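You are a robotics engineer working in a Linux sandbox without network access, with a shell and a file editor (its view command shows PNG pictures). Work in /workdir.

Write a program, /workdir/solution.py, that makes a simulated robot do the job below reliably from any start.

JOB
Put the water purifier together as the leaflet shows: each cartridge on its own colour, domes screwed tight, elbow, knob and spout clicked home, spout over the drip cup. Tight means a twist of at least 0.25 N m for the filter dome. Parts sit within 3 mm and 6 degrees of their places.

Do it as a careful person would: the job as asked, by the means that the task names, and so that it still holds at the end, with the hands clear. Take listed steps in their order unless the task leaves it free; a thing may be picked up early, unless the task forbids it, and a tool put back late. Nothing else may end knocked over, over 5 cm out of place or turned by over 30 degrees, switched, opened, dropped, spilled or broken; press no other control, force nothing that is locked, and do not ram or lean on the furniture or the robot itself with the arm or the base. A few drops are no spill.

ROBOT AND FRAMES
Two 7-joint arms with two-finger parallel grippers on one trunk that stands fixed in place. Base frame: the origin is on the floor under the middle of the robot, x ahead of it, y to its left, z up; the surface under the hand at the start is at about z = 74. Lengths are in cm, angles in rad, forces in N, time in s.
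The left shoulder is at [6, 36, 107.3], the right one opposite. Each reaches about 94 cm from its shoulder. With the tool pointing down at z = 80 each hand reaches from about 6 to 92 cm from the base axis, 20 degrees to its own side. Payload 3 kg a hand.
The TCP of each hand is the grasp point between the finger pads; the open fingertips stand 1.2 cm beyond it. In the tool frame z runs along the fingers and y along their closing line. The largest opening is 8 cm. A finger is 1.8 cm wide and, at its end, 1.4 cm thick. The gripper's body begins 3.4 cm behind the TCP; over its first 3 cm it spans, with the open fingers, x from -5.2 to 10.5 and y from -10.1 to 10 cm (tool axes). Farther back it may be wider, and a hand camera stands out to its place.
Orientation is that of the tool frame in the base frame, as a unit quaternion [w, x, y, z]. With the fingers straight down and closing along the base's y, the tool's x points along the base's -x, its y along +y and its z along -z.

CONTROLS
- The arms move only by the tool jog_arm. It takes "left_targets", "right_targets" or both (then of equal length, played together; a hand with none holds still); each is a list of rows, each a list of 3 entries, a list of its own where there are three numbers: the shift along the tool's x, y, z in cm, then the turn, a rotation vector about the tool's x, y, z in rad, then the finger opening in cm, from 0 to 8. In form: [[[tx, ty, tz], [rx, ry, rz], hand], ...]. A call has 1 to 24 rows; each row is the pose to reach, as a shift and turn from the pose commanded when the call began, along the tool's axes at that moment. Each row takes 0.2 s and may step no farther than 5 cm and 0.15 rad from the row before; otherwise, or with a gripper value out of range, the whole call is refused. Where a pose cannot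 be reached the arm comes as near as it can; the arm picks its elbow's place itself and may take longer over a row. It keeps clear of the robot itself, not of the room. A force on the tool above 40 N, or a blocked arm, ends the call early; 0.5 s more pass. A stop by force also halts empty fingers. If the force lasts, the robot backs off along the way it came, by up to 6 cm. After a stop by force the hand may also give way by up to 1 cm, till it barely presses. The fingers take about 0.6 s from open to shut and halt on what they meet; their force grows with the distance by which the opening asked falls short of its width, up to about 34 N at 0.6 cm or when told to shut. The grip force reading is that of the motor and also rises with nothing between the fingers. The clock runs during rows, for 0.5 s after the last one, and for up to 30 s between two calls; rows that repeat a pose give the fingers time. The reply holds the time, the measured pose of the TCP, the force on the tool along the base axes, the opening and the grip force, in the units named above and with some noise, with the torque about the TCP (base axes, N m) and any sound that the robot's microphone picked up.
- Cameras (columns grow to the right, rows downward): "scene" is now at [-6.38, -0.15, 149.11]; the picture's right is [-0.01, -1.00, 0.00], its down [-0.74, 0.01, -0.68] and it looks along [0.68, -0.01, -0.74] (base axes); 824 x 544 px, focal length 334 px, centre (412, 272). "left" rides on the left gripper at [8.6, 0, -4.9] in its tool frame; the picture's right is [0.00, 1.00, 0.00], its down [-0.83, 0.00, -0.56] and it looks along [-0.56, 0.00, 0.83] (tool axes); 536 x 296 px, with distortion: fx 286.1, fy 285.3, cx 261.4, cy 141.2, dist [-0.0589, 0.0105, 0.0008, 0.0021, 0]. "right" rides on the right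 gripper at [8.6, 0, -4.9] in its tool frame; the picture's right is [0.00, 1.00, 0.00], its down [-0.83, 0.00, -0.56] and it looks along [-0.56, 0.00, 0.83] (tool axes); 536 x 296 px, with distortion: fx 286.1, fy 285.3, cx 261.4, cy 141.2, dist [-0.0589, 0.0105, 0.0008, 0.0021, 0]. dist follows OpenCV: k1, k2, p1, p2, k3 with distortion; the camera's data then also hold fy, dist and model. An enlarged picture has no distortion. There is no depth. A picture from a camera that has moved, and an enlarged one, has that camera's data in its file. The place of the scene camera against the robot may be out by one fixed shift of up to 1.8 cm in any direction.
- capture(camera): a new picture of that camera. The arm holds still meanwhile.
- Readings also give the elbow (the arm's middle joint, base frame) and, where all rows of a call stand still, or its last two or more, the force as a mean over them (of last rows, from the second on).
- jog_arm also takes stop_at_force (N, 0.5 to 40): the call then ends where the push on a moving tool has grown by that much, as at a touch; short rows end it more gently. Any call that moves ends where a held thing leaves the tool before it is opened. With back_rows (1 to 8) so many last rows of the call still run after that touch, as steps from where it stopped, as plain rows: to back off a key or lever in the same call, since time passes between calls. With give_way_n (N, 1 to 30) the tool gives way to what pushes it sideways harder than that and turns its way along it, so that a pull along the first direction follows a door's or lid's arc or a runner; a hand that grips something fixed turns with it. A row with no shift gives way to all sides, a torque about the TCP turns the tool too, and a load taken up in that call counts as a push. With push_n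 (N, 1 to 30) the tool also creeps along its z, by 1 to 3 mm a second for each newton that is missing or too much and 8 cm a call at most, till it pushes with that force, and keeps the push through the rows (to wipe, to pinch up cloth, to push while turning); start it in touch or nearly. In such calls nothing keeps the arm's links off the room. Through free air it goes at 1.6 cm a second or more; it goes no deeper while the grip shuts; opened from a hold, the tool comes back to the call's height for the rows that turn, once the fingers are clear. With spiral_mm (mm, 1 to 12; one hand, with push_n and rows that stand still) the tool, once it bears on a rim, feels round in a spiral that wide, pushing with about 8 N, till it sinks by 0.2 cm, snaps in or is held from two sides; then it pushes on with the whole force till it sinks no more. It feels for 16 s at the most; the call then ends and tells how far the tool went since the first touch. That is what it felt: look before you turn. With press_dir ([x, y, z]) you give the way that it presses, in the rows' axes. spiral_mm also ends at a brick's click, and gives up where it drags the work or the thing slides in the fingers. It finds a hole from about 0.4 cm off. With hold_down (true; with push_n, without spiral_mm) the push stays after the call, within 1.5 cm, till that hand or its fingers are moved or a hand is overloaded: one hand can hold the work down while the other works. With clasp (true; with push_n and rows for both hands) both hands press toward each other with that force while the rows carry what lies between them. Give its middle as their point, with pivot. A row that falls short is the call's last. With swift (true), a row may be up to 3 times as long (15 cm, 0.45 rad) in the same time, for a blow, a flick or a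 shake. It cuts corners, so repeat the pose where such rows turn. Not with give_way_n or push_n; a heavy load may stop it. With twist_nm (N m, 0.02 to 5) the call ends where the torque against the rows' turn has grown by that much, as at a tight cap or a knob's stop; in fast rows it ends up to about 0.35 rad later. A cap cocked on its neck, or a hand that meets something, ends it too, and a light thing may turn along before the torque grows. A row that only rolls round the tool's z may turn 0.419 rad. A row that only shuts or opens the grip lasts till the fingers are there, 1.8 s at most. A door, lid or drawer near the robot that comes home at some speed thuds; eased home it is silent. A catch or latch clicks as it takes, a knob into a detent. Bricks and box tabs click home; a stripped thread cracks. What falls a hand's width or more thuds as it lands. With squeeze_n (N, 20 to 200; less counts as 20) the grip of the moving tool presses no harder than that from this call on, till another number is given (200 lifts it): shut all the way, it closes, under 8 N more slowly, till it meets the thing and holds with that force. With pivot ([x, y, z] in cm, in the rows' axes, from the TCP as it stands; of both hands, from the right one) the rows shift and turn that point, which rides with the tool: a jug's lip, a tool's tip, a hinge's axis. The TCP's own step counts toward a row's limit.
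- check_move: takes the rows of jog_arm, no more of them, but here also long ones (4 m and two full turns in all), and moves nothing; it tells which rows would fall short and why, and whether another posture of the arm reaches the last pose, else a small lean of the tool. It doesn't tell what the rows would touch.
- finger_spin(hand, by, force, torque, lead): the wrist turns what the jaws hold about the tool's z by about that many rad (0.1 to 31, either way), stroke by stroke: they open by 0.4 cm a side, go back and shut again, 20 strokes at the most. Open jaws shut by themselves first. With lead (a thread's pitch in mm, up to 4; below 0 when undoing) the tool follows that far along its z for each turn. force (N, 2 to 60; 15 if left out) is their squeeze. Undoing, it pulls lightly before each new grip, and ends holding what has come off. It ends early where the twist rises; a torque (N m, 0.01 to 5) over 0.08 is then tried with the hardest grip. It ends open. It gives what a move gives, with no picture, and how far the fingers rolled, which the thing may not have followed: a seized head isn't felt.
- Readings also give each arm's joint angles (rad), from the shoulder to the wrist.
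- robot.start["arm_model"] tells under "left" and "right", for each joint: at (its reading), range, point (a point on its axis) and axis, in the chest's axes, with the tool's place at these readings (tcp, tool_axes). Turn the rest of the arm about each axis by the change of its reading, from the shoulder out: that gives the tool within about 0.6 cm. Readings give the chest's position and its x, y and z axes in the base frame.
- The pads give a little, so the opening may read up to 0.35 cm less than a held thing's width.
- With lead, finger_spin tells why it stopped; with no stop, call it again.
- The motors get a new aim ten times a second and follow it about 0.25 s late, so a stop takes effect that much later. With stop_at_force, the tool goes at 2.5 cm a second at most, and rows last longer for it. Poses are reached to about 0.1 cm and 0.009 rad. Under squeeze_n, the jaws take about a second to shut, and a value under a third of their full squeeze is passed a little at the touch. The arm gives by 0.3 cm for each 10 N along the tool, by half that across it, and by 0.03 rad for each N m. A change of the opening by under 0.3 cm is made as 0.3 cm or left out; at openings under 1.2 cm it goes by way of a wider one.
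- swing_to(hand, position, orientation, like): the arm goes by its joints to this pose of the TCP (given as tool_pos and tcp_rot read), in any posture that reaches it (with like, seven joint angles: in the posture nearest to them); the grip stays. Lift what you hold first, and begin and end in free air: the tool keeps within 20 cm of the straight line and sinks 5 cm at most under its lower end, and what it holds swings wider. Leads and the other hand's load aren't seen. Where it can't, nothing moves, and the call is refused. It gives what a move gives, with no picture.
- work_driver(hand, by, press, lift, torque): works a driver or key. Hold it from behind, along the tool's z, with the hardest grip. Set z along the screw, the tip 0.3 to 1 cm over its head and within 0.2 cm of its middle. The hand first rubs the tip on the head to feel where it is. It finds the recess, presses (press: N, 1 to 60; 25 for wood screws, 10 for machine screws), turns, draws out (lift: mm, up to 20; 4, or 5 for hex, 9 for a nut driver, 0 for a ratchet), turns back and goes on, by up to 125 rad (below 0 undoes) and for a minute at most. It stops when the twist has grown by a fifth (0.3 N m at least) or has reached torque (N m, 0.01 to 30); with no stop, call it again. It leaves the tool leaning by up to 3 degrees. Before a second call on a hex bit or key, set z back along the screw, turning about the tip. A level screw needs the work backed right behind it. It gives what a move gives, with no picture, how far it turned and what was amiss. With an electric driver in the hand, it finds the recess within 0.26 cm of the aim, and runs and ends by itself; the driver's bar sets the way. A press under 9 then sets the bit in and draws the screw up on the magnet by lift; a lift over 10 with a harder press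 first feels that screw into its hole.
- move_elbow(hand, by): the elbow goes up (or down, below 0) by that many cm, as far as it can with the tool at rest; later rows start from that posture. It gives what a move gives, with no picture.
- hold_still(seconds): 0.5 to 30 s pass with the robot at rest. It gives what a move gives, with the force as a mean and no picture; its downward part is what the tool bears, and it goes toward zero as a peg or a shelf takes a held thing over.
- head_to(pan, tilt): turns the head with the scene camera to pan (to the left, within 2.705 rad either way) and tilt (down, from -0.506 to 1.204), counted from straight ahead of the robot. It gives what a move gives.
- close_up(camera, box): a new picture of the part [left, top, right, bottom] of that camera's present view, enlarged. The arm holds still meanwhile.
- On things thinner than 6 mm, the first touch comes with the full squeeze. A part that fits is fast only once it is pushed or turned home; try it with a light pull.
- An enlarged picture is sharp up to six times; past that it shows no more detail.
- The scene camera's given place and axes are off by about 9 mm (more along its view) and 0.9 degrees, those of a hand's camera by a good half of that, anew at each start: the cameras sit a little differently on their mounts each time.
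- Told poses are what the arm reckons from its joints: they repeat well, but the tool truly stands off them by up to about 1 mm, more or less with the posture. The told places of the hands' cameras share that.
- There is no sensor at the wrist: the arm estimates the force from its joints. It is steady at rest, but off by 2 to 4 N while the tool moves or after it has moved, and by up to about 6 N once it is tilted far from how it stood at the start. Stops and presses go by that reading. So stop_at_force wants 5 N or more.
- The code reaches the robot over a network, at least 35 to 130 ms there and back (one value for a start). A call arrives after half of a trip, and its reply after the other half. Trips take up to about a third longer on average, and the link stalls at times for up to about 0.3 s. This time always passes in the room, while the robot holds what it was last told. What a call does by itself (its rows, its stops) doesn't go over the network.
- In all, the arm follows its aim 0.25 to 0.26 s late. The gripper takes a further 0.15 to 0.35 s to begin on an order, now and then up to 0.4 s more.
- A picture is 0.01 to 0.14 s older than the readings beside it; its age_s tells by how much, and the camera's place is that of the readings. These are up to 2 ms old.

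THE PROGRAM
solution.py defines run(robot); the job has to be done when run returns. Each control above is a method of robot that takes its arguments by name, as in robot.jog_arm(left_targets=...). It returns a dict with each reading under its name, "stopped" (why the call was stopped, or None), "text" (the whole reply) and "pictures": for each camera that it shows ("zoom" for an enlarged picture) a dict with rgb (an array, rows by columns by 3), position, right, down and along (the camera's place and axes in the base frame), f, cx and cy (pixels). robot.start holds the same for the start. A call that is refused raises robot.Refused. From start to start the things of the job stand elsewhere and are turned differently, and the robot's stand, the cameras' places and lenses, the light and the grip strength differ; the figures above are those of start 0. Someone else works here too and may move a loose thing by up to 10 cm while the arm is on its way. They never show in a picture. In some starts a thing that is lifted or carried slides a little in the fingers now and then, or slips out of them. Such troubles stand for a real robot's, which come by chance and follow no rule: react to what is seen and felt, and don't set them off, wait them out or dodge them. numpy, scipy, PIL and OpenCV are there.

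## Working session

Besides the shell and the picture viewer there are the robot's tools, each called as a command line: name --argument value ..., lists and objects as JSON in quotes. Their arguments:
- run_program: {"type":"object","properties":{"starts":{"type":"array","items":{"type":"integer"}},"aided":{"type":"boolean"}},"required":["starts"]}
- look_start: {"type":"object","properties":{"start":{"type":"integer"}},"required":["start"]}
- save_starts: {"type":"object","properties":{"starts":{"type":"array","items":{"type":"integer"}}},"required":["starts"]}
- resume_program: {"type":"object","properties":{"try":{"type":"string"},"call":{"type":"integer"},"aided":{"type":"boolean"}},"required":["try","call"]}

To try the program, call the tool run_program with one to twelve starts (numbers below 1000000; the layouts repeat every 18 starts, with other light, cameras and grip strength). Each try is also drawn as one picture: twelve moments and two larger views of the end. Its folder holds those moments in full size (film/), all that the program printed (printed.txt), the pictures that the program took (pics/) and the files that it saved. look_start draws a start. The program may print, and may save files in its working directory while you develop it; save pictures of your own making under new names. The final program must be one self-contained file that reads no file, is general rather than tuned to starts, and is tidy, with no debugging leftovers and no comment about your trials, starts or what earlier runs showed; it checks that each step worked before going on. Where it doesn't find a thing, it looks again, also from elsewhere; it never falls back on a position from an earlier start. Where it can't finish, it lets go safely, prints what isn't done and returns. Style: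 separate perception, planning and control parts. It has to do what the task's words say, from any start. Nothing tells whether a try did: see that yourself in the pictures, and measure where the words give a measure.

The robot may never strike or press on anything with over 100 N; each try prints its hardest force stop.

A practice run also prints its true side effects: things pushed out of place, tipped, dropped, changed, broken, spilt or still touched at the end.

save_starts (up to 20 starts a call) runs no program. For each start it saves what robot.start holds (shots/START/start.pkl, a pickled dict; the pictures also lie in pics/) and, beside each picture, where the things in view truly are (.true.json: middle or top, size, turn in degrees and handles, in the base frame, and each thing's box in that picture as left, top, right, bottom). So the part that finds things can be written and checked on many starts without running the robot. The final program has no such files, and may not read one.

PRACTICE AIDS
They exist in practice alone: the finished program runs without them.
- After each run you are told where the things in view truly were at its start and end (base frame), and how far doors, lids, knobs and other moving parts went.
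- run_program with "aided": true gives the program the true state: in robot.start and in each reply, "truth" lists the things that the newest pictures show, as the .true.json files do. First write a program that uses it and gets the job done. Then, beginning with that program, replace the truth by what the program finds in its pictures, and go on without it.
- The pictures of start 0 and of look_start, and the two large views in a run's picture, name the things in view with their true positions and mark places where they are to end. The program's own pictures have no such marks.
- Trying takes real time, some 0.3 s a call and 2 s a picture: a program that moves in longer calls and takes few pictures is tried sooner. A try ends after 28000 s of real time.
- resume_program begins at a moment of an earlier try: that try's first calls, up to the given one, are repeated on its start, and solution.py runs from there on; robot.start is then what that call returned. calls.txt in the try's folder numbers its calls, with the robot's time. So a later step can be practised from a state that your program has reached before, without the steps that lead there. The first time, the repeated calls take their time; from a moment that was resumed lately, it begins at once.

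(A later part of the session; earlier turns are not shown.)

```bash
cd /workdir && cat src/c_parts.py src/d_view.py
```

```text
# ======================================================================================
# The kit: what its parts look like, how they come to rest and how they can be gripped
# ======================================================================================

# Places on the purifier's base, from the middle of its footprint: x to the right, y to the back.
DECK = 2.8
NECKS = [pose((x, 4.5, 4.6)) for x in (-10, 0, 10)]
ELBOW_SOCKET, SPOUT_SOCKET = pose((-11.5, -5.3, 4.2)), pose((11.5, -5.3, 4.2))
KNOB_STEM, CUP_RIM = pose((-4.5, -5.3, 3.2)), pose((4.0, -5.3, DECK))
PAINT_RADII = (3.1, 3.7)
RING_PLACES = [pose((x, 0, 1.5)) for x in (-7.5, 0, 7.5)]
BOARD_HOLES = [pose((x, 0, 1.75)) for x in (14.8, 20.0, 25.2)]
BLOCK_HOLES = [pose((0, y, 2.17)) for y in (-3.35, 3.35)]
RING_RADIUS, RING_WALL = 2.55, 0.52
CARTRIDGE_HEIGHT, DOME_HEIGHT, CUP_HEIGHT, GRID_STEP = 8.5, 12.4, 1.8, 0.6
DOME_SINK, THREAD_LEAD_MM = 1.3, 3.0      # how far a dome screws down its neck, and the thread's pitch


def base_shape():
    shape = Shape(blur=0.15).box((-14.85, -9.35, 0), (14.85, 9.35, DECK), "deck", sharp=False)
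    solids = [cuboid((-15, -9.5, 0), (15, 9.5, DECK - 0.2))]
    for neck in NECKS:
        for radius in PAINT_RADII:
            shape.circle(radius, -1.78, neck)
        shape.lathe([(2.27, -1.8), (2.27, -0.2), (2.1, 0), (0, 0)], None, neck, soft=(0, 1))
        shape.lathe([(0.55, 0), (0.55, 1.2), (0.3, 1.6), (0, 1.6)], None, neck, soft=(0, 1))
        solids += [cylinder(2.27, -1.8, 0, neck), cylinder(0.55, 0, 1.6, neck)]
    for socket in (ELBOW_SOCKET, SPOUT_SOCKET):
        shape.lathe([(1.2, -1.4), (1.2, 0), (0.85, 0), (0.62, -0.3), (0.62, -1.4)], None, socket, soft=(3, 4))
        solids.append(cylinder(1.2, -1.4, 0, socket))
    shape.lathe([(1.3, -0.4), (1.3, 0), (0.4, 0), (0.4, 0.9), (0.25, 1.1), (0, 1.1)], None, KNOB_STEM, soft=(2, 3))
    shape.lathe([(3.2, 0), (3.2, 0.5), (3.0, 0.5), (2.8, 0)], None, CUP_RIM, soft=(0, 3))
    return shape.finish(*solids, cylinder(1.3, -0.4, 0, KNOB_STEM), cylinder(0.4, 0, 1.1, KNOB_STEM),
                        cylinder(3.2, 0, 0.5, CUP_RIM))


def holed(shape, holes):
    for hole in holes:
        shape.circle(0.65, 0, hole)
    return shape.finish()


def board_shape():
    shape = Shape().box((-11.2, -4, 0), (33.8, 4, 0.6), "wood").box((12.3, -2.5, 0), (27.6, 2.5, 1.75), "wood")
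    for y in (-1.1, 1.1):
        shape.box((-10.7, y - 0.35, 0), (10.7, y + 0.35, 1.5))
    return holed(shape, BOARD_HOLES)


def ring_shape():
    angles = np.linspace(0, 2 * np.pi, 9)
    profile = [(RING_RADIUS + RING_WALL / 2 * np.cos(a), RING_WALL / 2 * (1 + np.sin(a))) for a in angles]
    shape = Shape(ROUND).lathe(profile, soft=(1, 2, 3, 5, 6, 7, 8))
    around = np.linspace(0, 2 * np.pi, SKIN_COUNT, endpoint=False)
    shape.add_skin(RING_RADIUS * np.column_stack([np.cos(around), np.sin(around), 0 * around]) + 0.5 * EZ, "black")
    return shape.finish(cylinder(RING_RADIUS + RING_WALL / 2, 0, RING_WALL))


def cartridge_shape(end_colour, side_colour):
    top = CARTRIDGE_HEIGHT
    shape = Shape(ROUND).lathe([(1.85, 0), (1.85, top - 0.1)], side_colour, soft=(1,))
    shape.lathe([(1.85, top - 0.1), (1.77, top), (0.78, top)], end_colour, soft=(0,))
    shape.lathe([(1.85, 0), (0.78, 0)], end_colour, soft=(0,))
    shape.lathe([(0.78, top), (0.62, top - 0.25), (0.62, 0.25), (0.78, 0)], soft=(0, 1, 2, 3))
    return shape.finish(cylinder(1.85, 0, top))


def stopper_shape():
    profile = [(0, -1), (0.4, -1), (0.56, -0.8), (0.56, 0), (1.5, 0), (1.5, 0.4), (0.65, 0.4), (0.65, 1.5),
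               (0.52, 1.65), (0, 1.65)]
    return Shape(ROUND).lathe(profile, "blue", soft=(2, 7)).finish(
        cylinder(0.45, -1, 0), cylinder(1.5, 0, 0.4), cylinder(0.62, 0.4, 1.62))


def dome_shape():
    shape = Shape(ROUND).lathe([(2.3, 1.8), (2.3, 0), (2.79, 0), (2.79, 1.8), (2.3, 1.8)], "white", soft=(4,))
    shape.lathe([(2.5, 1.8), (2.5, 9.86)], "glass", soft=(0, 1), opaque=False)
    shape.lathe([(0, 9.86), (2.71, 9.86), (2.71, 12.0), (2.41, DOME_HEIGHT), (0, DOME_HEIGHT)], "white", soft=(2,))
    return shape.finish(cylinder(2.77, 0, DOME_HEIGHT))


def knob_shape():
    shape = Shape(ROUND).lathe([(0.42, 1.2), (0.42, 0), (1.46, 0), (1.46, 1.75), (1.17, 1.95), (0, 1.95)], "red",
                              soft=(0, 3))
    return shape.finish(cylinder(1.46, 0, 1.95))


def elbow_shape():
    outlet = frame_along(EX, (0, 0, 2.2))
    shape = Shape().lathe([(0, -1.2), (0.45, -1.2), (0.59, -0.9), (0.59, 0), (1.05, 0), (1.05, 3.03), (0.8, 3.3),
                           (0, 3.3)], "blue", soft=(2,))
    shape.lathe([(0.8, 0.7), (0.8, 2.4), (0.67, 2.4)], "blue", outlet, soft=(0, 2))
    shape.lathe([(0.67, 2.4), (0.67, 2.8), (0, 2.8)], "white", outlet, soft=(0,))
    return shape.finish(cylinder(0.55, -1.2, 0), cylinder(1.05, 0, 3.3), cylinder(0.78, 0, 2.8, outlet))


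def cup_shape():
    profile = [(0, 0), (2.7, 0), (2.7, CUP_HEIGHT), (2.4, CUP_HEIGHT), (2.4, 0.4), (0, 0.4)]
    return Shape(ROUND).lathe(profile, "black").finish(cylinder(2.7, 0, CUP_HEIGHT))


def grid_shape():
    profile = [(0, 0), (2.3, 0), (2.3, GRID_STEP), (2.7, GRID_STEP), (2.7, 0.9), (0.6, 0.9), (0.6, 2.0), (0.48, 2.15),
               (0, 2.15)]
    shape = Shape(12).lathe(profile, "metal", soft=(1, 2, 5, 6))
    for frame, z in itertools.product(spin(np.arange(12) * np.pi / 6), (0, 0.9)):
        shape.circle(0.22, z, frame @ pose((1.47, 0, 0)))
    return shape.finish(cylinder(2.3, 0, GRID_STEP), cylinder(2.7, GRID_STEP, 0.9), cylinder(0.6, 0.9, 2.15))


def spout_shape():
    shape = Shape(blur=0.3).lathe([(0, -1.2), (0.4, -1.2), (0.55, -0.9), (0.55, 0), (2.1, 0), (2.1, 0.32), (1.15, 0.32),
                           (1.15, 2.23), (0.9, 2.43), (0, 2.43)], "metal", soft=(2, 3, 6, 7))
    rise = [(1.95 * (1 - np.cos(a)), 0, 8.55 + 1.95 * np.sin(a)) for a in np.radians([0, 30, 60, 90])]
    fall = [(6.26 + 1.24 * np.sin(a), 0, 9.26 + 1.24 * np.cos(a)) for a in np.radians([0, 45, 90])]
    line = np.array([(0, 0, 2.43), *rise, *fall, (7.5, 0, 8.15)])
    solids = [cylinder(0.5, -1.2, 0), cylinder(2.1, 0, 0.32), cylinder(1.15, 0.32, 2.43)]
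    for index, (start, end) in enumerate(zip(line, line[1:])):
        frame, length = frame_along(end - start, start), norm(end - start)
        shape.lathe([(0.45, 0), (0.45, length)], "metal", frame, soft=(0,) if index == len(line) - 2 else (0, 1))
        solids.append(cylinder(0.45, 0, length, frame))
    return shape.finish(*solids)


# A grip: the tool's pose on the part, the width held, the opening to come and go with, how far the hand
# backs off along its fingers before it rises, how much it is disliked, and whether it may put the part home.
Grip = namedtuple("Grip", "frame width opening back cost final")
DOWN = pose(axes=np.diag([-1.0, 1.0, -1.0]))


def grip(height, lean, width, room, final=False, cost=0.0, out=0.0, side=0.0, bearing=0, back=0.0):
    """A grip across the part's axis. The hand leans from that axis by so many degrees, below 0 with its camera under."""
    frame = spin(np.radians(bearing)) @ pose((out * np.sign(lean), side, height)) @ spin(np.radians(lean), EY) @ DOWN
    return Grip(frame, width, min(width + room, 8.0), back, cost, final)


def top_grips(heights, width, room, most=25):
    """Grips from above; heights gives the TCP's height for each lean."""
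    return [grip(height, sign * lean, width, room, lean <= most)
            for lean, height in heights.items() for sign in ((1, -1) if lean else (1,))]


def side_grips(height, leans, width, room, **rest):
    return [grip(height, sign * lean, width, room, **rest) for lean in leans for sign in (1, -1)]


def tilted(degrees, axis=EY):
    return spin(np.radians(degrees), axis)


class Kind:
    """A kind of part: its shape, the ways it lies on a flat top, and its grips."""

    def __init__(self, name, shape, rests=(np.eye(4),), grips=(), squeeze=20, usual=1, flops=(), plug=False,
                 reversible=False, slack=0.0):
        self.name, self.shape, self.grips, self.squeeze = name, shape, list(grips), squeeze
        self.slack = slack                                                # how far the fingers may graze its support
        self.plug = plug                                                  # it can stand in a hole
        self.rests = [self.grounded(rest) for rest in rests]
        self.usual_rests = self.rests[:usual]                             # the others come about only by a fall
        self.flops = [(self.grounded(rest), self.rests[index]) for rest, index in flops]   # let go so, it falls so
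        self.symmetries = spin(np.arange(24 if shape.fold > 1 else 1) * np.pi / 12)
        if reversible:
            self.symmetries = np.vstack([self.symmetries, pose(2 * shape.centre) @ tilted(180) @ self.symmetries])

    def grounded(self, rest):
        """The pose moved so that the part's middle is over the origin and its lowest point at height 0."""
        return pose((*-apply(rest, self.shape.centre)[:2], -apply(rest, self.shape.hull)[:, 2].min())) @ rest

    def headings(self, rest, step):
        """The turns about the vertical that make a rest pose look different."""
        fold = self.shape.fold if abs(rest[2, 2]) > 0.999 else 1
        return spin(np.arange(0, 2 * np.pi / fold - 1e-6, step))


def cartridge_kind(colour, side_colour):
    grips = top_grips({0: 7.3, 20: 7.3}, 3.7, 2.0) + side_grips(6.6, (45, 60, 90), 3.7, 2.0, cost=0.3)
    return Kind(f"{colour} cartridge", cartridge_shape(colour, side_colour), [tilted(0), tilted(90)], grips,
                reversible=True)


def elbow_grips():
    grips = []
    for (bearing, side), shy in itertools.product(((90, -0.875), (-90, 0.875)), (0, 0.3)):
        place = dict(width=3.85, room=1.4, bearing=bearing, side=side)
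        grips += [grip(2.6, 0, final=True, **place)] * (not shy)
        grips += [grip(2.3, lean, out=0.7 + shy, final=lean in (-38, -45), cost=0.5 + 3 * shy, **place)
                  for lean in (65, 45, -38, -45, -55)]
        grips += [grip(2.2, lean, out=0.6 + shy, cost=3 * shy, **place) for lean in (90, -90, 115, -70)]
    return grips


def spout_grips():
    grips = []
    for bearing in (0, 180):
        grips.append(Grip(pose((0.3, 0, 9.3)) @ tilted(bearing, EZ) @ DOWN, 0.9, 3.0, 0.0, 0.0, True))
        grips += [grip(4.6, lean, 0.9, 2.2, out=0.3, bearing=bearing + 90, back=4.0)
                  for lean in (-45, -55, -65, 70, 100, -100, 125)]
    return grips


BASE = Kind("purifier base", base_shape())
BOARD = Kind("board", board_shape())
BLOCK = Kind("block", holed(Shape().box((-4, -5.5, 0), (4, 5.5, 2.17), "wood"), BLOCK_HOLES))
LEAFLET = Kind("leaflet", Shape().box((-21, 0, -0.3), (21, 30, 0), "white").finish(), [tilted(60, EX)])
RING = Kind("sealing ring", ring_shape(), squeeze=200, slack=0.6,
            grips=[grip(1.27, 0, 0.45, 1.55, final=True, side=side) for side in (RING_RADIUS, -RING_RADIUS)])
CARTRIDGES = {colour: cartridge_kind(colour, side)
              for colour, side in (("white", "felt"), ("black", "black"), ("orange", "orange"))}
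STOPPER = Kind("stopper", stopper_shape(), [tilted(0), tilted(43), tilted(127), tilted(180)],
               top_grips({0: 1.75, 20: 1.98, 40: 2.0}, 1.3, 1.5, most=40)
               + side_grips(0.2, (82, 97, 112, 135), 3.0, 1.6, out=0.35, cost=0.5),
               squeeze=200, usual=3, flops=[(tilted(62), 1)])
DOME = Kind("filter dome", dome_shape(), [tilted(0), tilted(90.3), tilted(180)],
            top_grips({0: 11.1, 20: 11.1}, 5.4, 2.0, most=0) + side_grips(10.9, (35, 45, 60), 5.4, 2.0)
            + side_grips(6.0, (65, 90, 115, 130), 5.0, 2.2, cost=0.5) + side_grips(1.2, (135,), 5.6, 2.0, cost=0.5),
            squeeze=200, usual=2)
KNOB = Kind("knob", knob_shape(), [tilted(0), tilted(90), tilted(180)],
            top_grips({0: 1.45, 12: 1.6, 25: 1.7, 45: 1.7}, 2.9, 1.6)
            + side_grips(0.9, (60, 90), 2.9, 1.6, out=0.2, cost=0.5) + side_grips(0.3, (135,), 2.9, 1.6, cost=0.5),
            squeeze=200)
ELBOW = Kind("hose elbow", elbow_shape(), [tilted(90 * side, EX) @ tilted(-5 * side, EZ) for side in (1, -1)],
             elbow_grips(), squeeze=200, usual=2, plug=True)
CUP = Kind("drip cup", cup_shape(), [tilted(0), tilted(90), tilted(180)],
           top_grips({0: 1.95, 12: 2.1, 25: 2.2, 45: 1.7}, 5.4, 1.6) + side_grips(0.1, (135,), 5.4, 1.6, cost=0.5))
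GRID = Kind("drip grid", grid_shape(), [tilted(0), tilted(151)],
            top_grips({0: 2.25, 12: 2.4, 25: 2.5, 45: 2.55}, 1.2, 1.8)
            + side_grips(0.5, (105, 120), 5.4, 1.6, out=0.3, cost=0.5), squeeze=200, flops=[(tilted(62), 0)])
SPOUT = Kind("spout", spout_shape(), [tilted(99, EX), tilted(-99, EX)],
             spout_grips(), squeeze=200, usual=2, plug=True)
KIT = [*CARTRIDGES.values(), *[DOME] * 3, *[RING] * 3, ELBOW, *[STOPPER] * 3, KNOB, CUP, GRID, SPOUT]
# ======================================================================================
# Perception: pictures
# ======================================================================================

DEPTH_STEP = 4          # pixels to a cell of a view's depth map
DECK_TONE = (0.72, -0.58, 0.13)
EDGE_WAYS = 8           # directions that edges are sorted into


def tones_of(rgb):
    """Brightness, warmth and greenness of colours; light and exposure only shift them."""
    red, green, blue = np.moveaxis(np.log(np.asarray(rgb, np.float32) + 6), -1, 0)
    return np.stack([(red + green + blue) / 3, red - blue, green - 0.7 * red - 0.3 * blue], -1)


class Camera:
    """What has been learnt about one camera: how it sits on its mount and how it tints the table."""

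    def __init__(self, shift=0.5, tilt=0.01):
        self.mount_error, self.mount_spread = np.eye(4), np.repeat([shift, tilt], 3)
        self.table_tone = None


class View:
    """One picture, with its camera's pose and the robot's body as it stood then."""

    def __init__(self, picture, camera, body=()):
        self.camera = camera
        self.rgb = np.asarray(picture["rgb"])
        self.height, self.width = self.rgb.shape[:2]
        self.f, self.middle = picture["f"], np.array([picture["cx"], picture["cy"]]) - 0.5
        axes = np.column_stack([picture["right"], picture["down"], picture["along"]])
        self.told = pose(picture["position"], turn(turn_vector(axes)))
        smooth = cv2.GaussianBlur(self.rgb.astype(np.float32), (0, 0), 0.9)
        self.contrast = np.log(smooth + 0.25 * smooth.mean() + 4)
        self.tones = tones_of(smooth)
        self.depth = np.full((self.height // DEPTH_STEP + 1, self.width // DEPTH_STEP + 1), np.inf, np.float32)
        self.edge_maps, self.layers = {}, {}
        self.table_tone = self.gauged_tone()
        self.body_depth = self.depth.copy()
        self.body_depth, self.layers = self.cover(body).depth.copy(), {}

    def gauged_tone(self):
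        """The tone that the table has at this picture's exposure."""
        tones, known = self.tones[::6, ::6].reshape(-1, 3), self.camera.table_tone
        if known is None:
            return None
        for offset, least in (((0, 0, 0), 0.03), (DECK_TONE, 0.05)):
            alike = np.all(np.abs(tones - known - offset)[:, 1:] < (0.16, 0.03), 1)
            if alike.mean() > least:
                return np.float32([np.median(tones[alike, 0]) - offset[0], *known[1:]])
        return np.float32([tones[:, 0].mean() - 0.2, *known[1:]])

    def learn_table_tone(self, points):
        """Takes the commonest tone at the points for the table's."""
        tones, seen = self.tones_at(points)
        tones = tones[seen][spread_over(600, seen.sum())]
        alike = np.all(np.abs(tones[:, None] - tones) < (0.4, 0.12, 0.025), -1)
        self.table_tone = self.camera.table_tone = np.median(tones[alike[alike.sum(1).argmax()]], 0)

    @property
    def frame(self):
        return self.told @ self.camera.mount_error

    @property
    def eye(self):
        return self.frame[:3, 3]

    def scale_at(self, point):
        """Pixels to the centimetre."""
        return self.f / max(apply(inverse(self.frame), point)[2], 1.0)

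    def project(self, points):
        """Pixels and depths of points."""
        local = apply(inverse(self.frame), points)
        depth = np.maximum(local[..., 2], 1e-3)
        return local[..., :2] / depth[..., None] * self.f + self.middle, depth

    def cells(self, pixels, depth, slack=0.7):
        """Rows and columns of pixels, and whether a point at that depth shows there."""
        column, row = (np.clip(pixels[..., i] + 0.5, 0, top - 1).astype(np.int32)
                       for i, top in enumerate((self.width, self.height)))
        inside = (column > 1) & (column < self.width - 2) & (row > 1) & (row < self.height - 2) & (depth > 1)
        return row, column, inside & (depth < self.depth[row // DEPTH_STEP, column // DEPTH_STEP] + slack)

    def shows(self, points):
        return self.cells(*self.project(points))[2]

    def tones_at(self, points):
        """The tones where the points lie in the picture, and which of the points show."""
        row, column, seen = self.cells(*self.project(points))
        return self.tones[row, column], seen

    def edge_map(self, reach):
        """For each direction and pixel, how clear an edge runs that way within so many pixels."""
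        reach = int(np.clip(2 ** np.round(np.log2(max(reach, 1))), 1, 16))
        if reach not in self.edge_maps:
            across, down = (cv2.Sobel(self.contrast, cv2.CV_32F, *order, scale=1 / 8) for order in ((1, 0), (0, 1)))
            xx, xy, yy = (np.einsum("ijk,ijk->ij", a, b) for a, b in ((across, across), (across, down), (down, down)))
            strength, angle = np.sqrt(np.hypot(xx - yy, 2 * xy)), np.arctan2(2 * xy, xx - yy)
            crest = strength >= 0.8 * cv2.dilate(strength, np.ones((3, 3), np.uint8))
            clear = ramp(strength, 0.02, 0.07) * crest * 255
            disc = cv2.getStructuringElement(cv2.MORPH_ELLIPSE, (2 * (reach // 2) + 1,) * 2)
            maps = []
            for way in np.arange(EDGE_WAYS) * 2 * np.pi / EDGE_WAYS:
                along = (clear * ramp(-np.cos(angle - way), 0.45, 0.85)).astype(np.uint8)
                near = cv2.dilate(along, disc)
                maps.append(cv2.addWeighted(cv2.blur(near, (reach // 2 * 2 + 1,) * 2), 0.7,
                                            cv2.blur(cv2.dilate(near, disc, iterations=2), (3, 3)), 0.3, 0))
            self.edge_maps[reach] = np.stack(maps)
        return self.edge_maps[reach]

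    def layer(self, solid):
        """The window of the depth map that a solid covers, and its depths there."""
        local = inverse(solid.frame) @ self.frame
        key = np.round(np.r_[local[:3].ravel(), solid.half], 3).tobytes()
        if key not in self.layers:
            axes = 2 if solid.half[2] else 3
            half = solid.half + solid.radius * (np.arange(3) < axes)
            pixels, depth = self.project(apply(solid.frame, half * np.array(list(itertools.product((-1, 1), repeat=3)))))
            limit = self.depth.shape[::-1]
            low, high = (np.clip(ends, 0, limit).astype(int)
                         for ends in (pixels.min(0) / DEPTH_STEP - 1, pixels.max(0) / DEPTH_STEP + 2))
            high = high if depth.max() > 0.01 else low
            u, v = np.meshgrid(*((np.arange(low[i], high[i]) * DEPTH_STEP + 1.5 - self.middle[i]) / self.f for i in (0, 1)))
            eye, rays = local[:3, 3], np.stack([u, v, np.ones_like(u)], -1) @ local[:3, :3].T + 1e-9
            first, second = (-half - eye) / rays, (half - eye) / rays
            enter, leave = np.minimum(first, second).max(-1), np.maximum(first, second).min(-1)
            if solid.radius:
                a, b = np.sum(rays[..., :axes] ** 2, -1), rays[..., :axes] @ eye[:axes]
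                root = np.sqrt(np.maximum(b * b - a * (eye[:axes] @ eye[:axes] - solid.radius ** 2), 0))
                enter, leave = np.maximum(enter, (-b - root) / a), np.minimum(leave, (-b + root) / a)
            self.layers[key] = (np.s_[low[1]:high[1], low[0]:high[0]],
                                np.where((enter < leave) & (enter > 0), enter, np.inf).astype(np.float32))
        return self.layers[key]

    def cover(self, solids=(), claimed=()):
        """From now on the robot and the solids hide what lies behind them, and claimed solids all that overlaps them."""
        self.depth[:] = self.body_depth
        for solid in solids:
            window, depths = self.layer(solid)
            np.minimum(self.depth[window], depths, out=self.depth[window])
        for solid in claimed:
            window, depths = self.layer(solid)
            self.depth[window][np.isfinite(depths)] = 0
        return self


def stitched(whole, tiles):
    """Enlarged pictures of one view joined into one, each brought to the exposure of the whole."""
    zoom = tiles[0]["f"] / whole["f"]
    corners = np.array([[-tile["cx"], -tile["cy"]] for tile in tiles])
    origin = corners.min(0)
    width, height = (corners.max(0) - origin).astype(int) + tiles[0]["rgb"].shape[1::-1]

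    def warped(picture, scale, border):
        shift = -origin - scale * np.array([picture["cx"], picture["cy"]]) + (scale - 1) / 2
        matrix = np.column_stack([np.eye(2) * scale, shift])
        return cv2.warpAffine(np.asarray(picture["rgb"]), matrix, (width, height), borderMode=border)

    joined = warped(whole, zoom, cv2.BORDER_REPLICATE)
    reference = joined.copy()
    for tile, corner in zip(tiles, corners):
        left, top = np.ceil(corner - origin).astype(int) + 2
        window = np.s_[top:top + tile["rgb"].shape[0] - 5, left:left + tile["rgb"].shape[1] - 5]
        part = warped(tile, tile["f"] / tiles[0]["f"], cv2.BORDER_REPLICATE)[window]
        gain = np.median((reference[window][::5, ::5].sum(-1) + 1.0) / (part[::5, ::5].sum(-1) + 1.0))
        joined[window] = cv2.convertScaleAbs(part, alpha=gain)
    return dict(tiles[0], rgb=joined, cx=-origin[0], cy=-origin[1])
```

```bash
cd /workdir && cat src/e_fit.py src/f_arm.py
```

```text
# ======================================================================================
# Perception: matching shapes to pictures
# ======================================================================================

# Lowest and highest brightness, warmth and greenness of each colour, counted from the table's.
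TONE_RANGES = {
    "white": ((0.25, -0.6, 0.06), (3.0, -0.1, 0.2)),
    "black": ((-5.0, -0.7, 0.04), (-0.42, 0.15, 0.2)),
    "orange": ((-2.0, 0.5, -0.22), (1.0, 3.0, 0.04)),
    "blue": ((-2.0, -4.0, 0.08), (0.7, -0.9, 1.0)),
    "red": ((-2.0, 0.3, -1.0), (0.7, 2.0, -0.26)),
    "deck": ((0.3, -0.8, 0.08), (1.2, -0.48, 0.2)),
    "wood": ((-0.1, 0.0, 0.055), (0.7, 0.6, 0.13)),
    "metal": ((-2.0, -0.6, 0.08), (2.0, 0.3, 0.3)),
    "glass": ((-0.6, -0.65, 0.06), (0.5, -0.15, 0.25)),
    "felt": ((-0.2, -0.35, 0.06), (0.6, 0.05, 0.15)),
    "table": ((-0.9, -0.2, -0.05), (0.35, 0.3, 0.025)),
}
TONE_LOW, TONE_HIGH = (np.array([TONE_RANGES[colour][end] for colour in COLOURS], np.float32) for end in (0, 1))
SHEEN = np.float32([{"metal": 0.7, "glass": 0.5, "white": 0.2}.get(colour, 0) for colour in COLOURS])   # takes any tone
TONE_SLACK = np.array([0.25, 0.12, 0.035], np.float32)

GROUPS = np.r_[np.arange(0, EDGE_COUNT + 1, 16), EDGE_COUNT + SKIN_COUNT, EDGE_COUNT + SKIN_COUNT + HALO_COUNT]

Match = namedtuple("Match", "pose score share")       # share: how much of the shape was in sight
Sightings = namedtuple("Sightings", "view points planes weights")
RANDOM = np.random.default_rng(0)


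def likeness(view, tones, colours):
    """How well tones from the view fit colours (given by their numbers), from 0 to 1."""
    tones = tones - view.table_tone
    outside = np.maximum(TONE_LOW[colours] - tones, tones - TONE_HIGH[colours]) / TONE_SLACK
    return np.clip(1 - np.maximum(np.maximum(outside[..., 0], outside[..., 1]), outside[..., 2]), 0, 1)


def evidence(shape, poses, view, tolerance):
    """For each pose the support by each sector of the edges, by skin and by halo, and the share of each that is in sight."""
    template, poses = shape.as_seen(poses, view.eye)
    local = (inverse(view.frame) @ poses).astype(np.float32)
    points = local[:, :3, :3] @ template.points + local[:, :3, 3:]
    tangents = local[:, :3, :3] @ template.tangents
    depth = np.maximum(points[:, 2], 1e-3)
    flat = points[:, :2] / depth[:, None]
    row, column, seen = view.cells(np.moveaxis(flat, 1, 2) * np.float32(view.f) + view.middle.astype(np.float32), depth)
    run = tangents[:, :2] - flat[:, :, :EDGE_COUNT] * tangents[:, 2:]
    way = np.round(np.arctan2(run[:, 1], run[:, 0]) * (EDGE_WAYS / np.pi)).astype(np.int32) % EDGE_WAYS
    edges = view.edge_map(np.hypot(tolerance, shape.blur) * view.f / np.median(local[:, 2, 3].clip(5)))
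    support = np.empty(seen.shape, np.float32)
    support[:, :EDGE_COUNT] = edges[way, row[:, :EDGE_COUNT], column[:, :EDGE_COUNT]] / np.float32(255)
    support[:, EDGE_COUNT:] = likeness(view, view.tones[row[:, EDGE_COUNT:], column[:, EDGE_COUNT:]], template.colours)
    support[:, EDGE_COUNT:] = np.maximum(np.abs(support[:, EDGE_COUNT:] - (np.arange(SKIN_COUNT + HALO_COUNT) >= SKIN_COUNT)),
                                         SHEEN[template.colours])
    return np.stack([np.add.reduceat(values, GROUPS[:-1], 1, np.float32) / np.diff(GROUPS) for values in (support * seen, seen)])


def scores(shape, poses, views, tolerance):
    """How well each pose fits the views (0 to 1), and how much of the shape the best view has in sight."""
    total, share = np.zeros((2, len(poses), len(GROUPS) - 1)), np.zeros(len(poses))
    for view, start in itertools.product(views, range(0, len(poses), 2000)):
        some = np.s_[start:start + 2000]
        found = evidence(shape, poses[some], view, tolerance)
        total[:, some] += found
        share[some] = np.maximum(share[some], found[1, :, :-2].mean(1))
    doubt = 0.08 * len(views) + 0.3 * (1 - share[:, None])
    *sectors, skin, halo = ((total[0] + doubt * (0.3, 0.3, 0.3, 0.3, 0.3, 0.4, 0.7)) / (total[1] + doubt)).T
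    edges = np.exp(np.mean(np.log(np.add(sectors, 0.03)), 0)) - 0.03
    return edges * (0.15 + 0.85 * skin) * (0.6 + 0.4 * halo), share


def distinct(shape, poses, values, count, apart):
    """The best poses that differ from each other by that much at some point of the shape."""
    probes = shape.centre + shape.size * np.array([EZ, -EZ] + ([] if shape.fold > 1 else [EX]))
    order = np.argsort(-values)
    marks, chosen = apply(poses[order], probes), []
    while len(order) and len(chosen) < count:
        chosen.append(order[0])
        keep = norm(marks - marks[0]).max(1) > apart
        order, marks = order[keep], marks[keep]
    return poses[chosen]


def climb(shape, poses, views, spread, tolerances, crowd=100):
    """Improves each pose by sampling round it; the spread gives shifts and turns along the base's axes."""
    spread = np.asarray(spread, float)
    centres = apply(poses, shape.centre)[:, None]
    mean, sigma = np.zeros((len(poses), 1, 6)), np.tile(spread, (len(poses), 1, 1))
    rows, best = np.arange(len(poses))[:, None], np.zeros((len(poses), 1, 6))
    for tolerance in tolerances:
        steps = np.concatenate([best, mean, mean + sigma * RANDOM.normal(size=(len(poses), crowd, 6))], 1)
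        tried = nudged(poses[:, None], steps, centres)
        values = scores(shape, tried.reshape(-1, 4, 4), views, tolerance)[0]
        values = values.reshape(steps.shape[:2]) * (1 - 0.004 * np.sum((steps / (spread + 1e-9)) ** 2, -1))
        order = np.argsort(-values, 1)
        elite = steps[rows, order[:, :crowd // 10]]
        best, mean = elite[:, :1], elite.mean(1, keepdims=True)
        sigma = 0.75 * elite.std(1, keepdims=True) + 0.2 * sigma
    return tried[rows[:, 0], order[:, 0]]


def sightings(shape, frame, view, reach):
    """Finds the shape's edges in the view, within reach of where the pose puts them."""
    edges = shape.outline(apply(inverse(frame), view.eye))
    edges = edges[(edges[:, 6] > 0) & view.shows(apply(frame, edges[:, :3]))]
    if len(edges) < 6:
        return Sightings(view, np.zeros((0, 3)), np.zeros((0, 3)), np.zeros(0))
    pixels, depth = view.project(apply(frame, edges[:, :3]))
    along = unit(view.project(apply(frame, edges[:, :3] + 0.01 * edges[:, 3:6]))[0] - pixels)
    across, scale = along[:, ::-1] * (1, -1), view.f / np.median(depth)
    span = max(2.0, reach * scale)
    offsets, profile = np.arange(-span - 1, span + 1.01, 0.5), 0
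    for shift in (-2, -1, 0, 1, 2):
        grid = (pixels[:, None] + offsets[:, None] * across[:, None] + shift * along[:, None]).astype(np.float32)
        profile += cv2.remap(view.contrast, grid[..., 0], grid[..., 1], cv2.INTER_LINEAR, None, cv2.BORDER_REPLICATE)
    slope = norm(profile[:, 2:] - profile[:, :-2]) / 5
    before, crest, after = slope[:, :-2], slope[:, 1:-1], slope[:, 2:]
    merit = np.sqrt(crest) * np.exp(-(offsets[2:-2] / span) ** 2) * ((crest >= after) & (crest > before))
    pick = np.arange(len(edges)), merit.argmax(1)
    fine = 0.25 * (before - after)[pick] / np.minimum((before - 2 * crest + after)[pick], -1e-9)
    found = pixels + (offsets[2:-2][pick[1]] + np.clip(fine, -0.5, 0.5))[:, None] * across
    planes = unit(np.cross(np.column_stack([(found - view.middle) / view.f, np.ones(len(found))]),
                           np.column_stack([along, np.zeros(len(found))])))
    weights = ramp(crest[pick], 0.012, 0.05) * (merit[pick] > 0)
    return Sightings(view, edges[:, :3], planes, weights / (0.02 + 0.6 / scale) ** 2 * min(1, 50 / len(edges)))


def misses(frame, seen):
    """By how many cm the shape's edges miss the edges that were seen."""
    return np.sum(apply(inverse(seen.view.frame) @ frame, seen.points) * seen.planes, -1)


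def offset_of(frame, reference, centre):
    """The shift of the centre and the turn that lead from the reference to the pose."""
    return np.r_[apply(frame, centre) - apply(reference, centre), turn_vector(frame[:3, :3] @ reference[:3, :3].T)]


def adjust(shape, frame, all_seen, prior, spread, tolerance, camera=None):
    """The pose that best explains the sightings; with a camera, its mount's error is found as well."""
    stiffness = 1 / np.maximum(np.r_[spread, camera.mount_spread if camera else np.zeros(6)], 1e-5) ** 2
    for softness in (3, 2, 1, 1):
        centre = apply(frame, shape.centre)
        drift = offset_of(camera.mount_error, np.eye(4), np.zeros(3)) if camera else np.zeros(6)
        normal, pull = np.diag(stiffness), -stiffness * np.r_[offset_of(frame, prior, shape.centre), drift]
        for seen in all_seen:
            points, planes = apply(frame, seen.points), seen.planes @ seen.view.frame[:3, :3].T
            told_points, told_planes = (vectors @ seen.view.told[:3, :3] for vectors in (points - seen.view.eye, planes))
            mine = seen.view.camera is camera
            rows = np.hstack([planes, np.cross(points - centre, planes),
                              -told_planes * mine, -np.cross(told_points, told_planes) * mine])
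            miss = misses(frame, seen)
            weights = seen.weights / (1 + (miss / (softness * max(tolerance, 0.7 / seen.view.scale_at(centre)))) ** 2) ** 2
            normal, pull = normal + rows.T @ (rows * weights[:, None]), pull - rows.T @ (weights * miss)
        step = np.linalg.solve(normal, pull)
        frame = nudged(frame, step[:6], centre)
        if camera:
            camera.mount_error = nudged(camera.mount_error, step[6:])
    return frame


def refine(shape, frame, views, spread, prior=None, reaches=(0.25, 0.15, 0.08, 0.06), camera=None):
    """Fits the pose finely to the edges in the views; it may stray from the prior by about the spread."""
    prior = frame if prior is None else prior
    for reach in reaches:
        all_seen = [sightings(shape, frame, view, reach) for view in views]
        frame = adjust(shape, frame, all_seen, prior, spread, reach / 3, camera)
    return frame


def judged(shape, frame, views, tolerance=0.1):
    score, share = scores(shape, frame[None], views, tolerance)
    return Match(frame, float(score[0]), float(share[0]))


def best_fit(shape, guesses, views, spread, count=4):
    """The best match that grows from the best few of the guesses, which may be off by the spread."""
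    coarse = max(1.2 * spread[0], 0.15)
    values = scores(shape, guesses, views, coarse)[0]
    tolerances = np.geomspace(coarse, 0.12, 5 if coarse < 0.6 else 7)
    starts = climb(shape, distinct(shape, guesses, values, count, 0.6 + 0.1 * shape.size), views, spread, tolerances)
    values = scores(shape, starts, views, 0.12)[0]
    fits = [refine(shape, start, views, 1.5 * np.asarray(spread)) for start in starts[values >= 0.8 * values.max()]]
    return max((judged(shape, frame, views) for frame in fits), key=lambda match: match.score)
# ======================================================================================
# The arms: kinematics, and the balls that wrap them
# ======================================================================================

CAMERA_MOUNT = pose((8.6, 0, -4.9), np.array([(0, 1, 0), (-0.8265, 0, -0.563), (-0.563, 0, 0.8265)]).T)
EASY_POSTURE = np.array([0, 0.1, 0, 2.1, 0, 1.0, -0.8])
JOINT_WEIGHTS = np.array([1.0, 1.0, 1.0, 0.8, 0.5, 0.5, 0.35])

# Balls in the tool's frame as x, y, z and radius: the gripper's body, its block, the camera and the wrist.
HAND_BALLS = np.array([(0, y, -5.6, 2.25) for y in np.linspace(-8.3, 8.3, 11)]
                      + [(0, y, -7.6, 3.2) for y in np.linspace(-7.3, 7.3, 7)]
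                      + [(-4.2, y, z, 1.25) for y in (-0.8, 0.8) for z in (-5.9, -7.6)]
                      + [(8.76, 0, -5.15, 1.9), (6.5, 0, -7.0, 1.3), (4.5, 0, -8.5, 1.6), (0, 0, -13, 4.8)]
                      + [(0, y, -12.6, 2.6) for y in (-6.5, 6.5)])
# Balls of one finger, with y counted from its pad.
FINGER_BALLS = np.array([(x, y, 0.9, 0.33) for x in (-0.6, 0, 0.6) for y in (0.33, 1.05)]
                        + [(x, 0.72, 0.0, 0.72) for x in (-0.25, 0.25)]
                        + [(0, 1.0, -1.1, 1.0), (0, 1.45, -2.3, 1.25)])


def gripper_balls(opening):
    """The balls of both fingers and of the hand in the tool's frame, for one opening or for each of several."""
    finger = FINGER_BALLS + np.multiply.outer(opening, [(0, 0.5, 0, 0)])
    body = np.broadcast_to(HAND_BALLS, np.shape(opening) + HAND_BALLS.shape)
    return np.concatenate([finger, finger * (1, -1, 1, 1), body], -2)


def finger_solids(tool, opening):
    """The fingers as the hand's own camera sees them."""
    solids = []
    for side in (tool, tool @ spin(np.pi)):
        pad = side @ pose((0, opening / 2, 0))
        solids += [cuboid((-0.95, 0, -0.8), (0.95, 1.45, 1.25), pad), cuboid((-1.1, 0.3, -3.4), (1.1, 2.4, -0.8), pad)]
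    return solids


def pose_errors(wanted, actual):
    """Shifts in m and turns in rad from the actual poses to the wanted ones."""
    twist = wanted[..., :3, :3] @ np.swapaxes(actual[..., :3, :3], -1, -2)
    sine = (twist - np.swapaxes(twist, -1, -2))[..., (2, 0, 1), (1, 2, 0)] / 2
    angle = np.arctan2(norm(sine), (np.trace(twist, axis1=-2, axis2=-1) - 1) / 2)
    return np.concatenate([(wanted - actual)[..., :3, 3] / 100, unit(sine) * angle[..., None]], -1)


class Arm:
    """One arm's kinematics. Postures are seven joint angles, or stacks of them."""

    def __init__(self, model, chest, inward):
        self.at, self.limits = np.array(model["at"]), np.array(model["range"]).T
        self.points, self.axes = apply(chest, model["point"]), unit(model["axis"]) @ chest[:3, :3].T
        self.tool_at = chest @ pose(model["tcp"], turn(turn_vector(np.transpose(model["tool_axes"]))))
        self.screws = np.zeros((7, 4, 4))
        self.screws[:, :3, :3] = np.cross(np.eye(3), self.axes[:, None])
        self.screws[:, :3, 3] = np.cross(self.points, self.axes)
        self.shoulder = self.points[0]
        self.column = [cylinder(8.0, -34, 6, pose(self.shoulder)), cylinder(11.0, -34, -26, pose(self.shoulder))]
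        self.links, self.balls = self.wrapping(inward)

    def wrapping(self, inward):
        """The balls round the arm at the model's posture, and the link that carries each."""
        shoulder, _, upper, elbow, wrist, _, flange = self.points
        back = unit((elbow - wrist) @ self.axes[4] * self.axes[4])
        panel, up = self.axes[5] * np.sign(self.axes[5] @ inward), -self.tool_at[:3, 2]
        balls = [(0, shoulder + side * self.axes[1], 6.3) for side in (-7, 7)]
        balls += [(1, shoulder + share * (upper - shoulder), 6.3) for share in (0.4, 0.6, 0.8)]
        balls += [(2, elbow + side * self.axes[3], 6.3) for side in (-5.5, 0, 5.5)]
        balls += [(4, wrist + far * back + side * panel, radius) for far, side, radius in
                  ((32, 0, 6.3), (26, 0, 6.0), (21, 2, 6.0), (16, 6, 4.8), (11, 8.5, 4.3), (6, 9, 4.3), (0, 8, 5.4))]
        balls += [(5, wrist, 5.4), (5, flange + 14.2 * up, 5.2), (5, flange + 9 * up, 5.2)]
        return np.array([link for link, _, _ in balls]), np.array([(*centre, radius) for _, centre, radius in balls])

    def motions(self, postures):
        """How each link has moved from the model's posture."""
        angles = (postures - self.at)[..., None, None]
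        motions = np.eye(4) + np.sin(angles) * self.screws + (1 - np.cos(angles)) * (self.screws @ self.screws)
        for joint in range(1, 7):
            motions[..., joint, :, :] = motions[..., joint - 1, :, :] @ motions[..., joint, :, :]
        return motions

    def tool(self, postures):
        return self.motions(postures)[..., 6, :, :] @ self.tool_at

    def ball_centres(self, postures):
        motions = self.motions(postures)[..., self.links, :3, :]
        return (motions[..., :3] @ self.balls[:, :3, None])[..., 0] + motions[..., 3]

    def body(self, posture, opening=None):
        """The arm as solids; given the opening, with its gripper."""
        balls = [ball(*pair) for pair in zip(self.ball_centres(posture), self.balls[:, 3])]
        if opening is not None:
            balls += carried(self.tool(posture), [ball(row[:3], row[3]) for row in gripper_balls(opening)])
        return balls + self.column

    def freedom(self, postures):
        """How far the nearest joint is from its limit, or the arm from being stretched."""
        return np.minimum(np.minimum(postures - self.limits[0], self.limits[1] - postures).min(-1), postures[..., 3] - 0.5)

    def solve(self, tools, postures, rounds=25, easing=0):
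        """Moves the postures by least steps to the tool's poses, as the robot does; tells which get there.

        For the first easing rounds the arm also uses its spare freedom to keep its joints off their limits.
        """
        postures = np.array(postures, float)
        for done in range(rounds + 1):
            motions = self.motions(postures)
            actual = motions[..., 6, :, :] @ self.tool_at
            errors = pose_errors(tools, actual)
            if done == rounds or (done >= easing and np.abs(errors).max() < 1e-4):
                break
            axes = (motions[..., :3, :3] @ self.axes[..., None])[..., 0]
            points = (motions[..., :3, :3] @ self.points[..., None])[..., 0] + motions[..., :3, 3]
            rates = np.concatenate([np.cross(axes, actual[..., None, :3, 3] - points) / 100, axes], -1)
            wish = (np.clip(postures, self.limits[0] + 0.45, self.limits[1] - 0.45) - postures)[..., None] * (done < easing)
            back = np.swapaxes(rates, -1, -2)
            step = (wish + rates @ np.linalg.solve(back @ rates + 1e-4 * np.eye(6), errors[..., None] - back @ wish))[..., 0]
            step /= np.maximum(np.abs(step).max(-1, keepdims=True) / 0.35, 1)
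            postures = np.clip(postures + step, *self.limits)
        return postures, norm(errors) < 2e-3

    def follow(self, tools, posture):
        """The postures that the arm takes as its tool passes through the poses, and whether it gets to all of them."""
        postures, arrives = [], True
        for tool in tools:
            posture, there = self.solve(tool, posture, 5)
            postures.append(posture)
            arrives = arrives & there
        return np.array(postures), arrives

    def postures_for(self, tools, swivels=(0.0, -0.7, 0.7, 1.3)):
        """For each swivel of the elbow and each pose a posture, and whether it reaches the pose."""
        seeds = np.tile(EASY_POSTURE, (len(swivels), len(tools), 1))
        reach, swivel = tools[:, :3, 3] - 20 * tools[:, :3, 2] - self.shoulder, np.array(swivels)[:, None]
        seeds[..., 0] = np.sign(self.axes[0, 2]) * np.arctan2(reach[:, 1], reach[:, 0]) + swivel
        seeds[..., 2] = -swivel * np.sign(self.axes[0] @ self.axes[2])
        twist = np.swapaxes(self.tool(seeds)[..., :3, :3], -1, -2) @ tools[:, :3, :3]
        roll = np.arctan2(twist[..., 1, 0] - twist[..., 0, 1], twist[..., 0, 0] + twist[..., 1, 1])
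        seeds[..., 6] += roll * np.sign(self.axes[6] @ self.tool_at[:3, 2])
        return self.solve(tools, np.clip(seeds, self.limits[0] + 0.2, self.limits[1] - 0.2), 22, easing=14)
```

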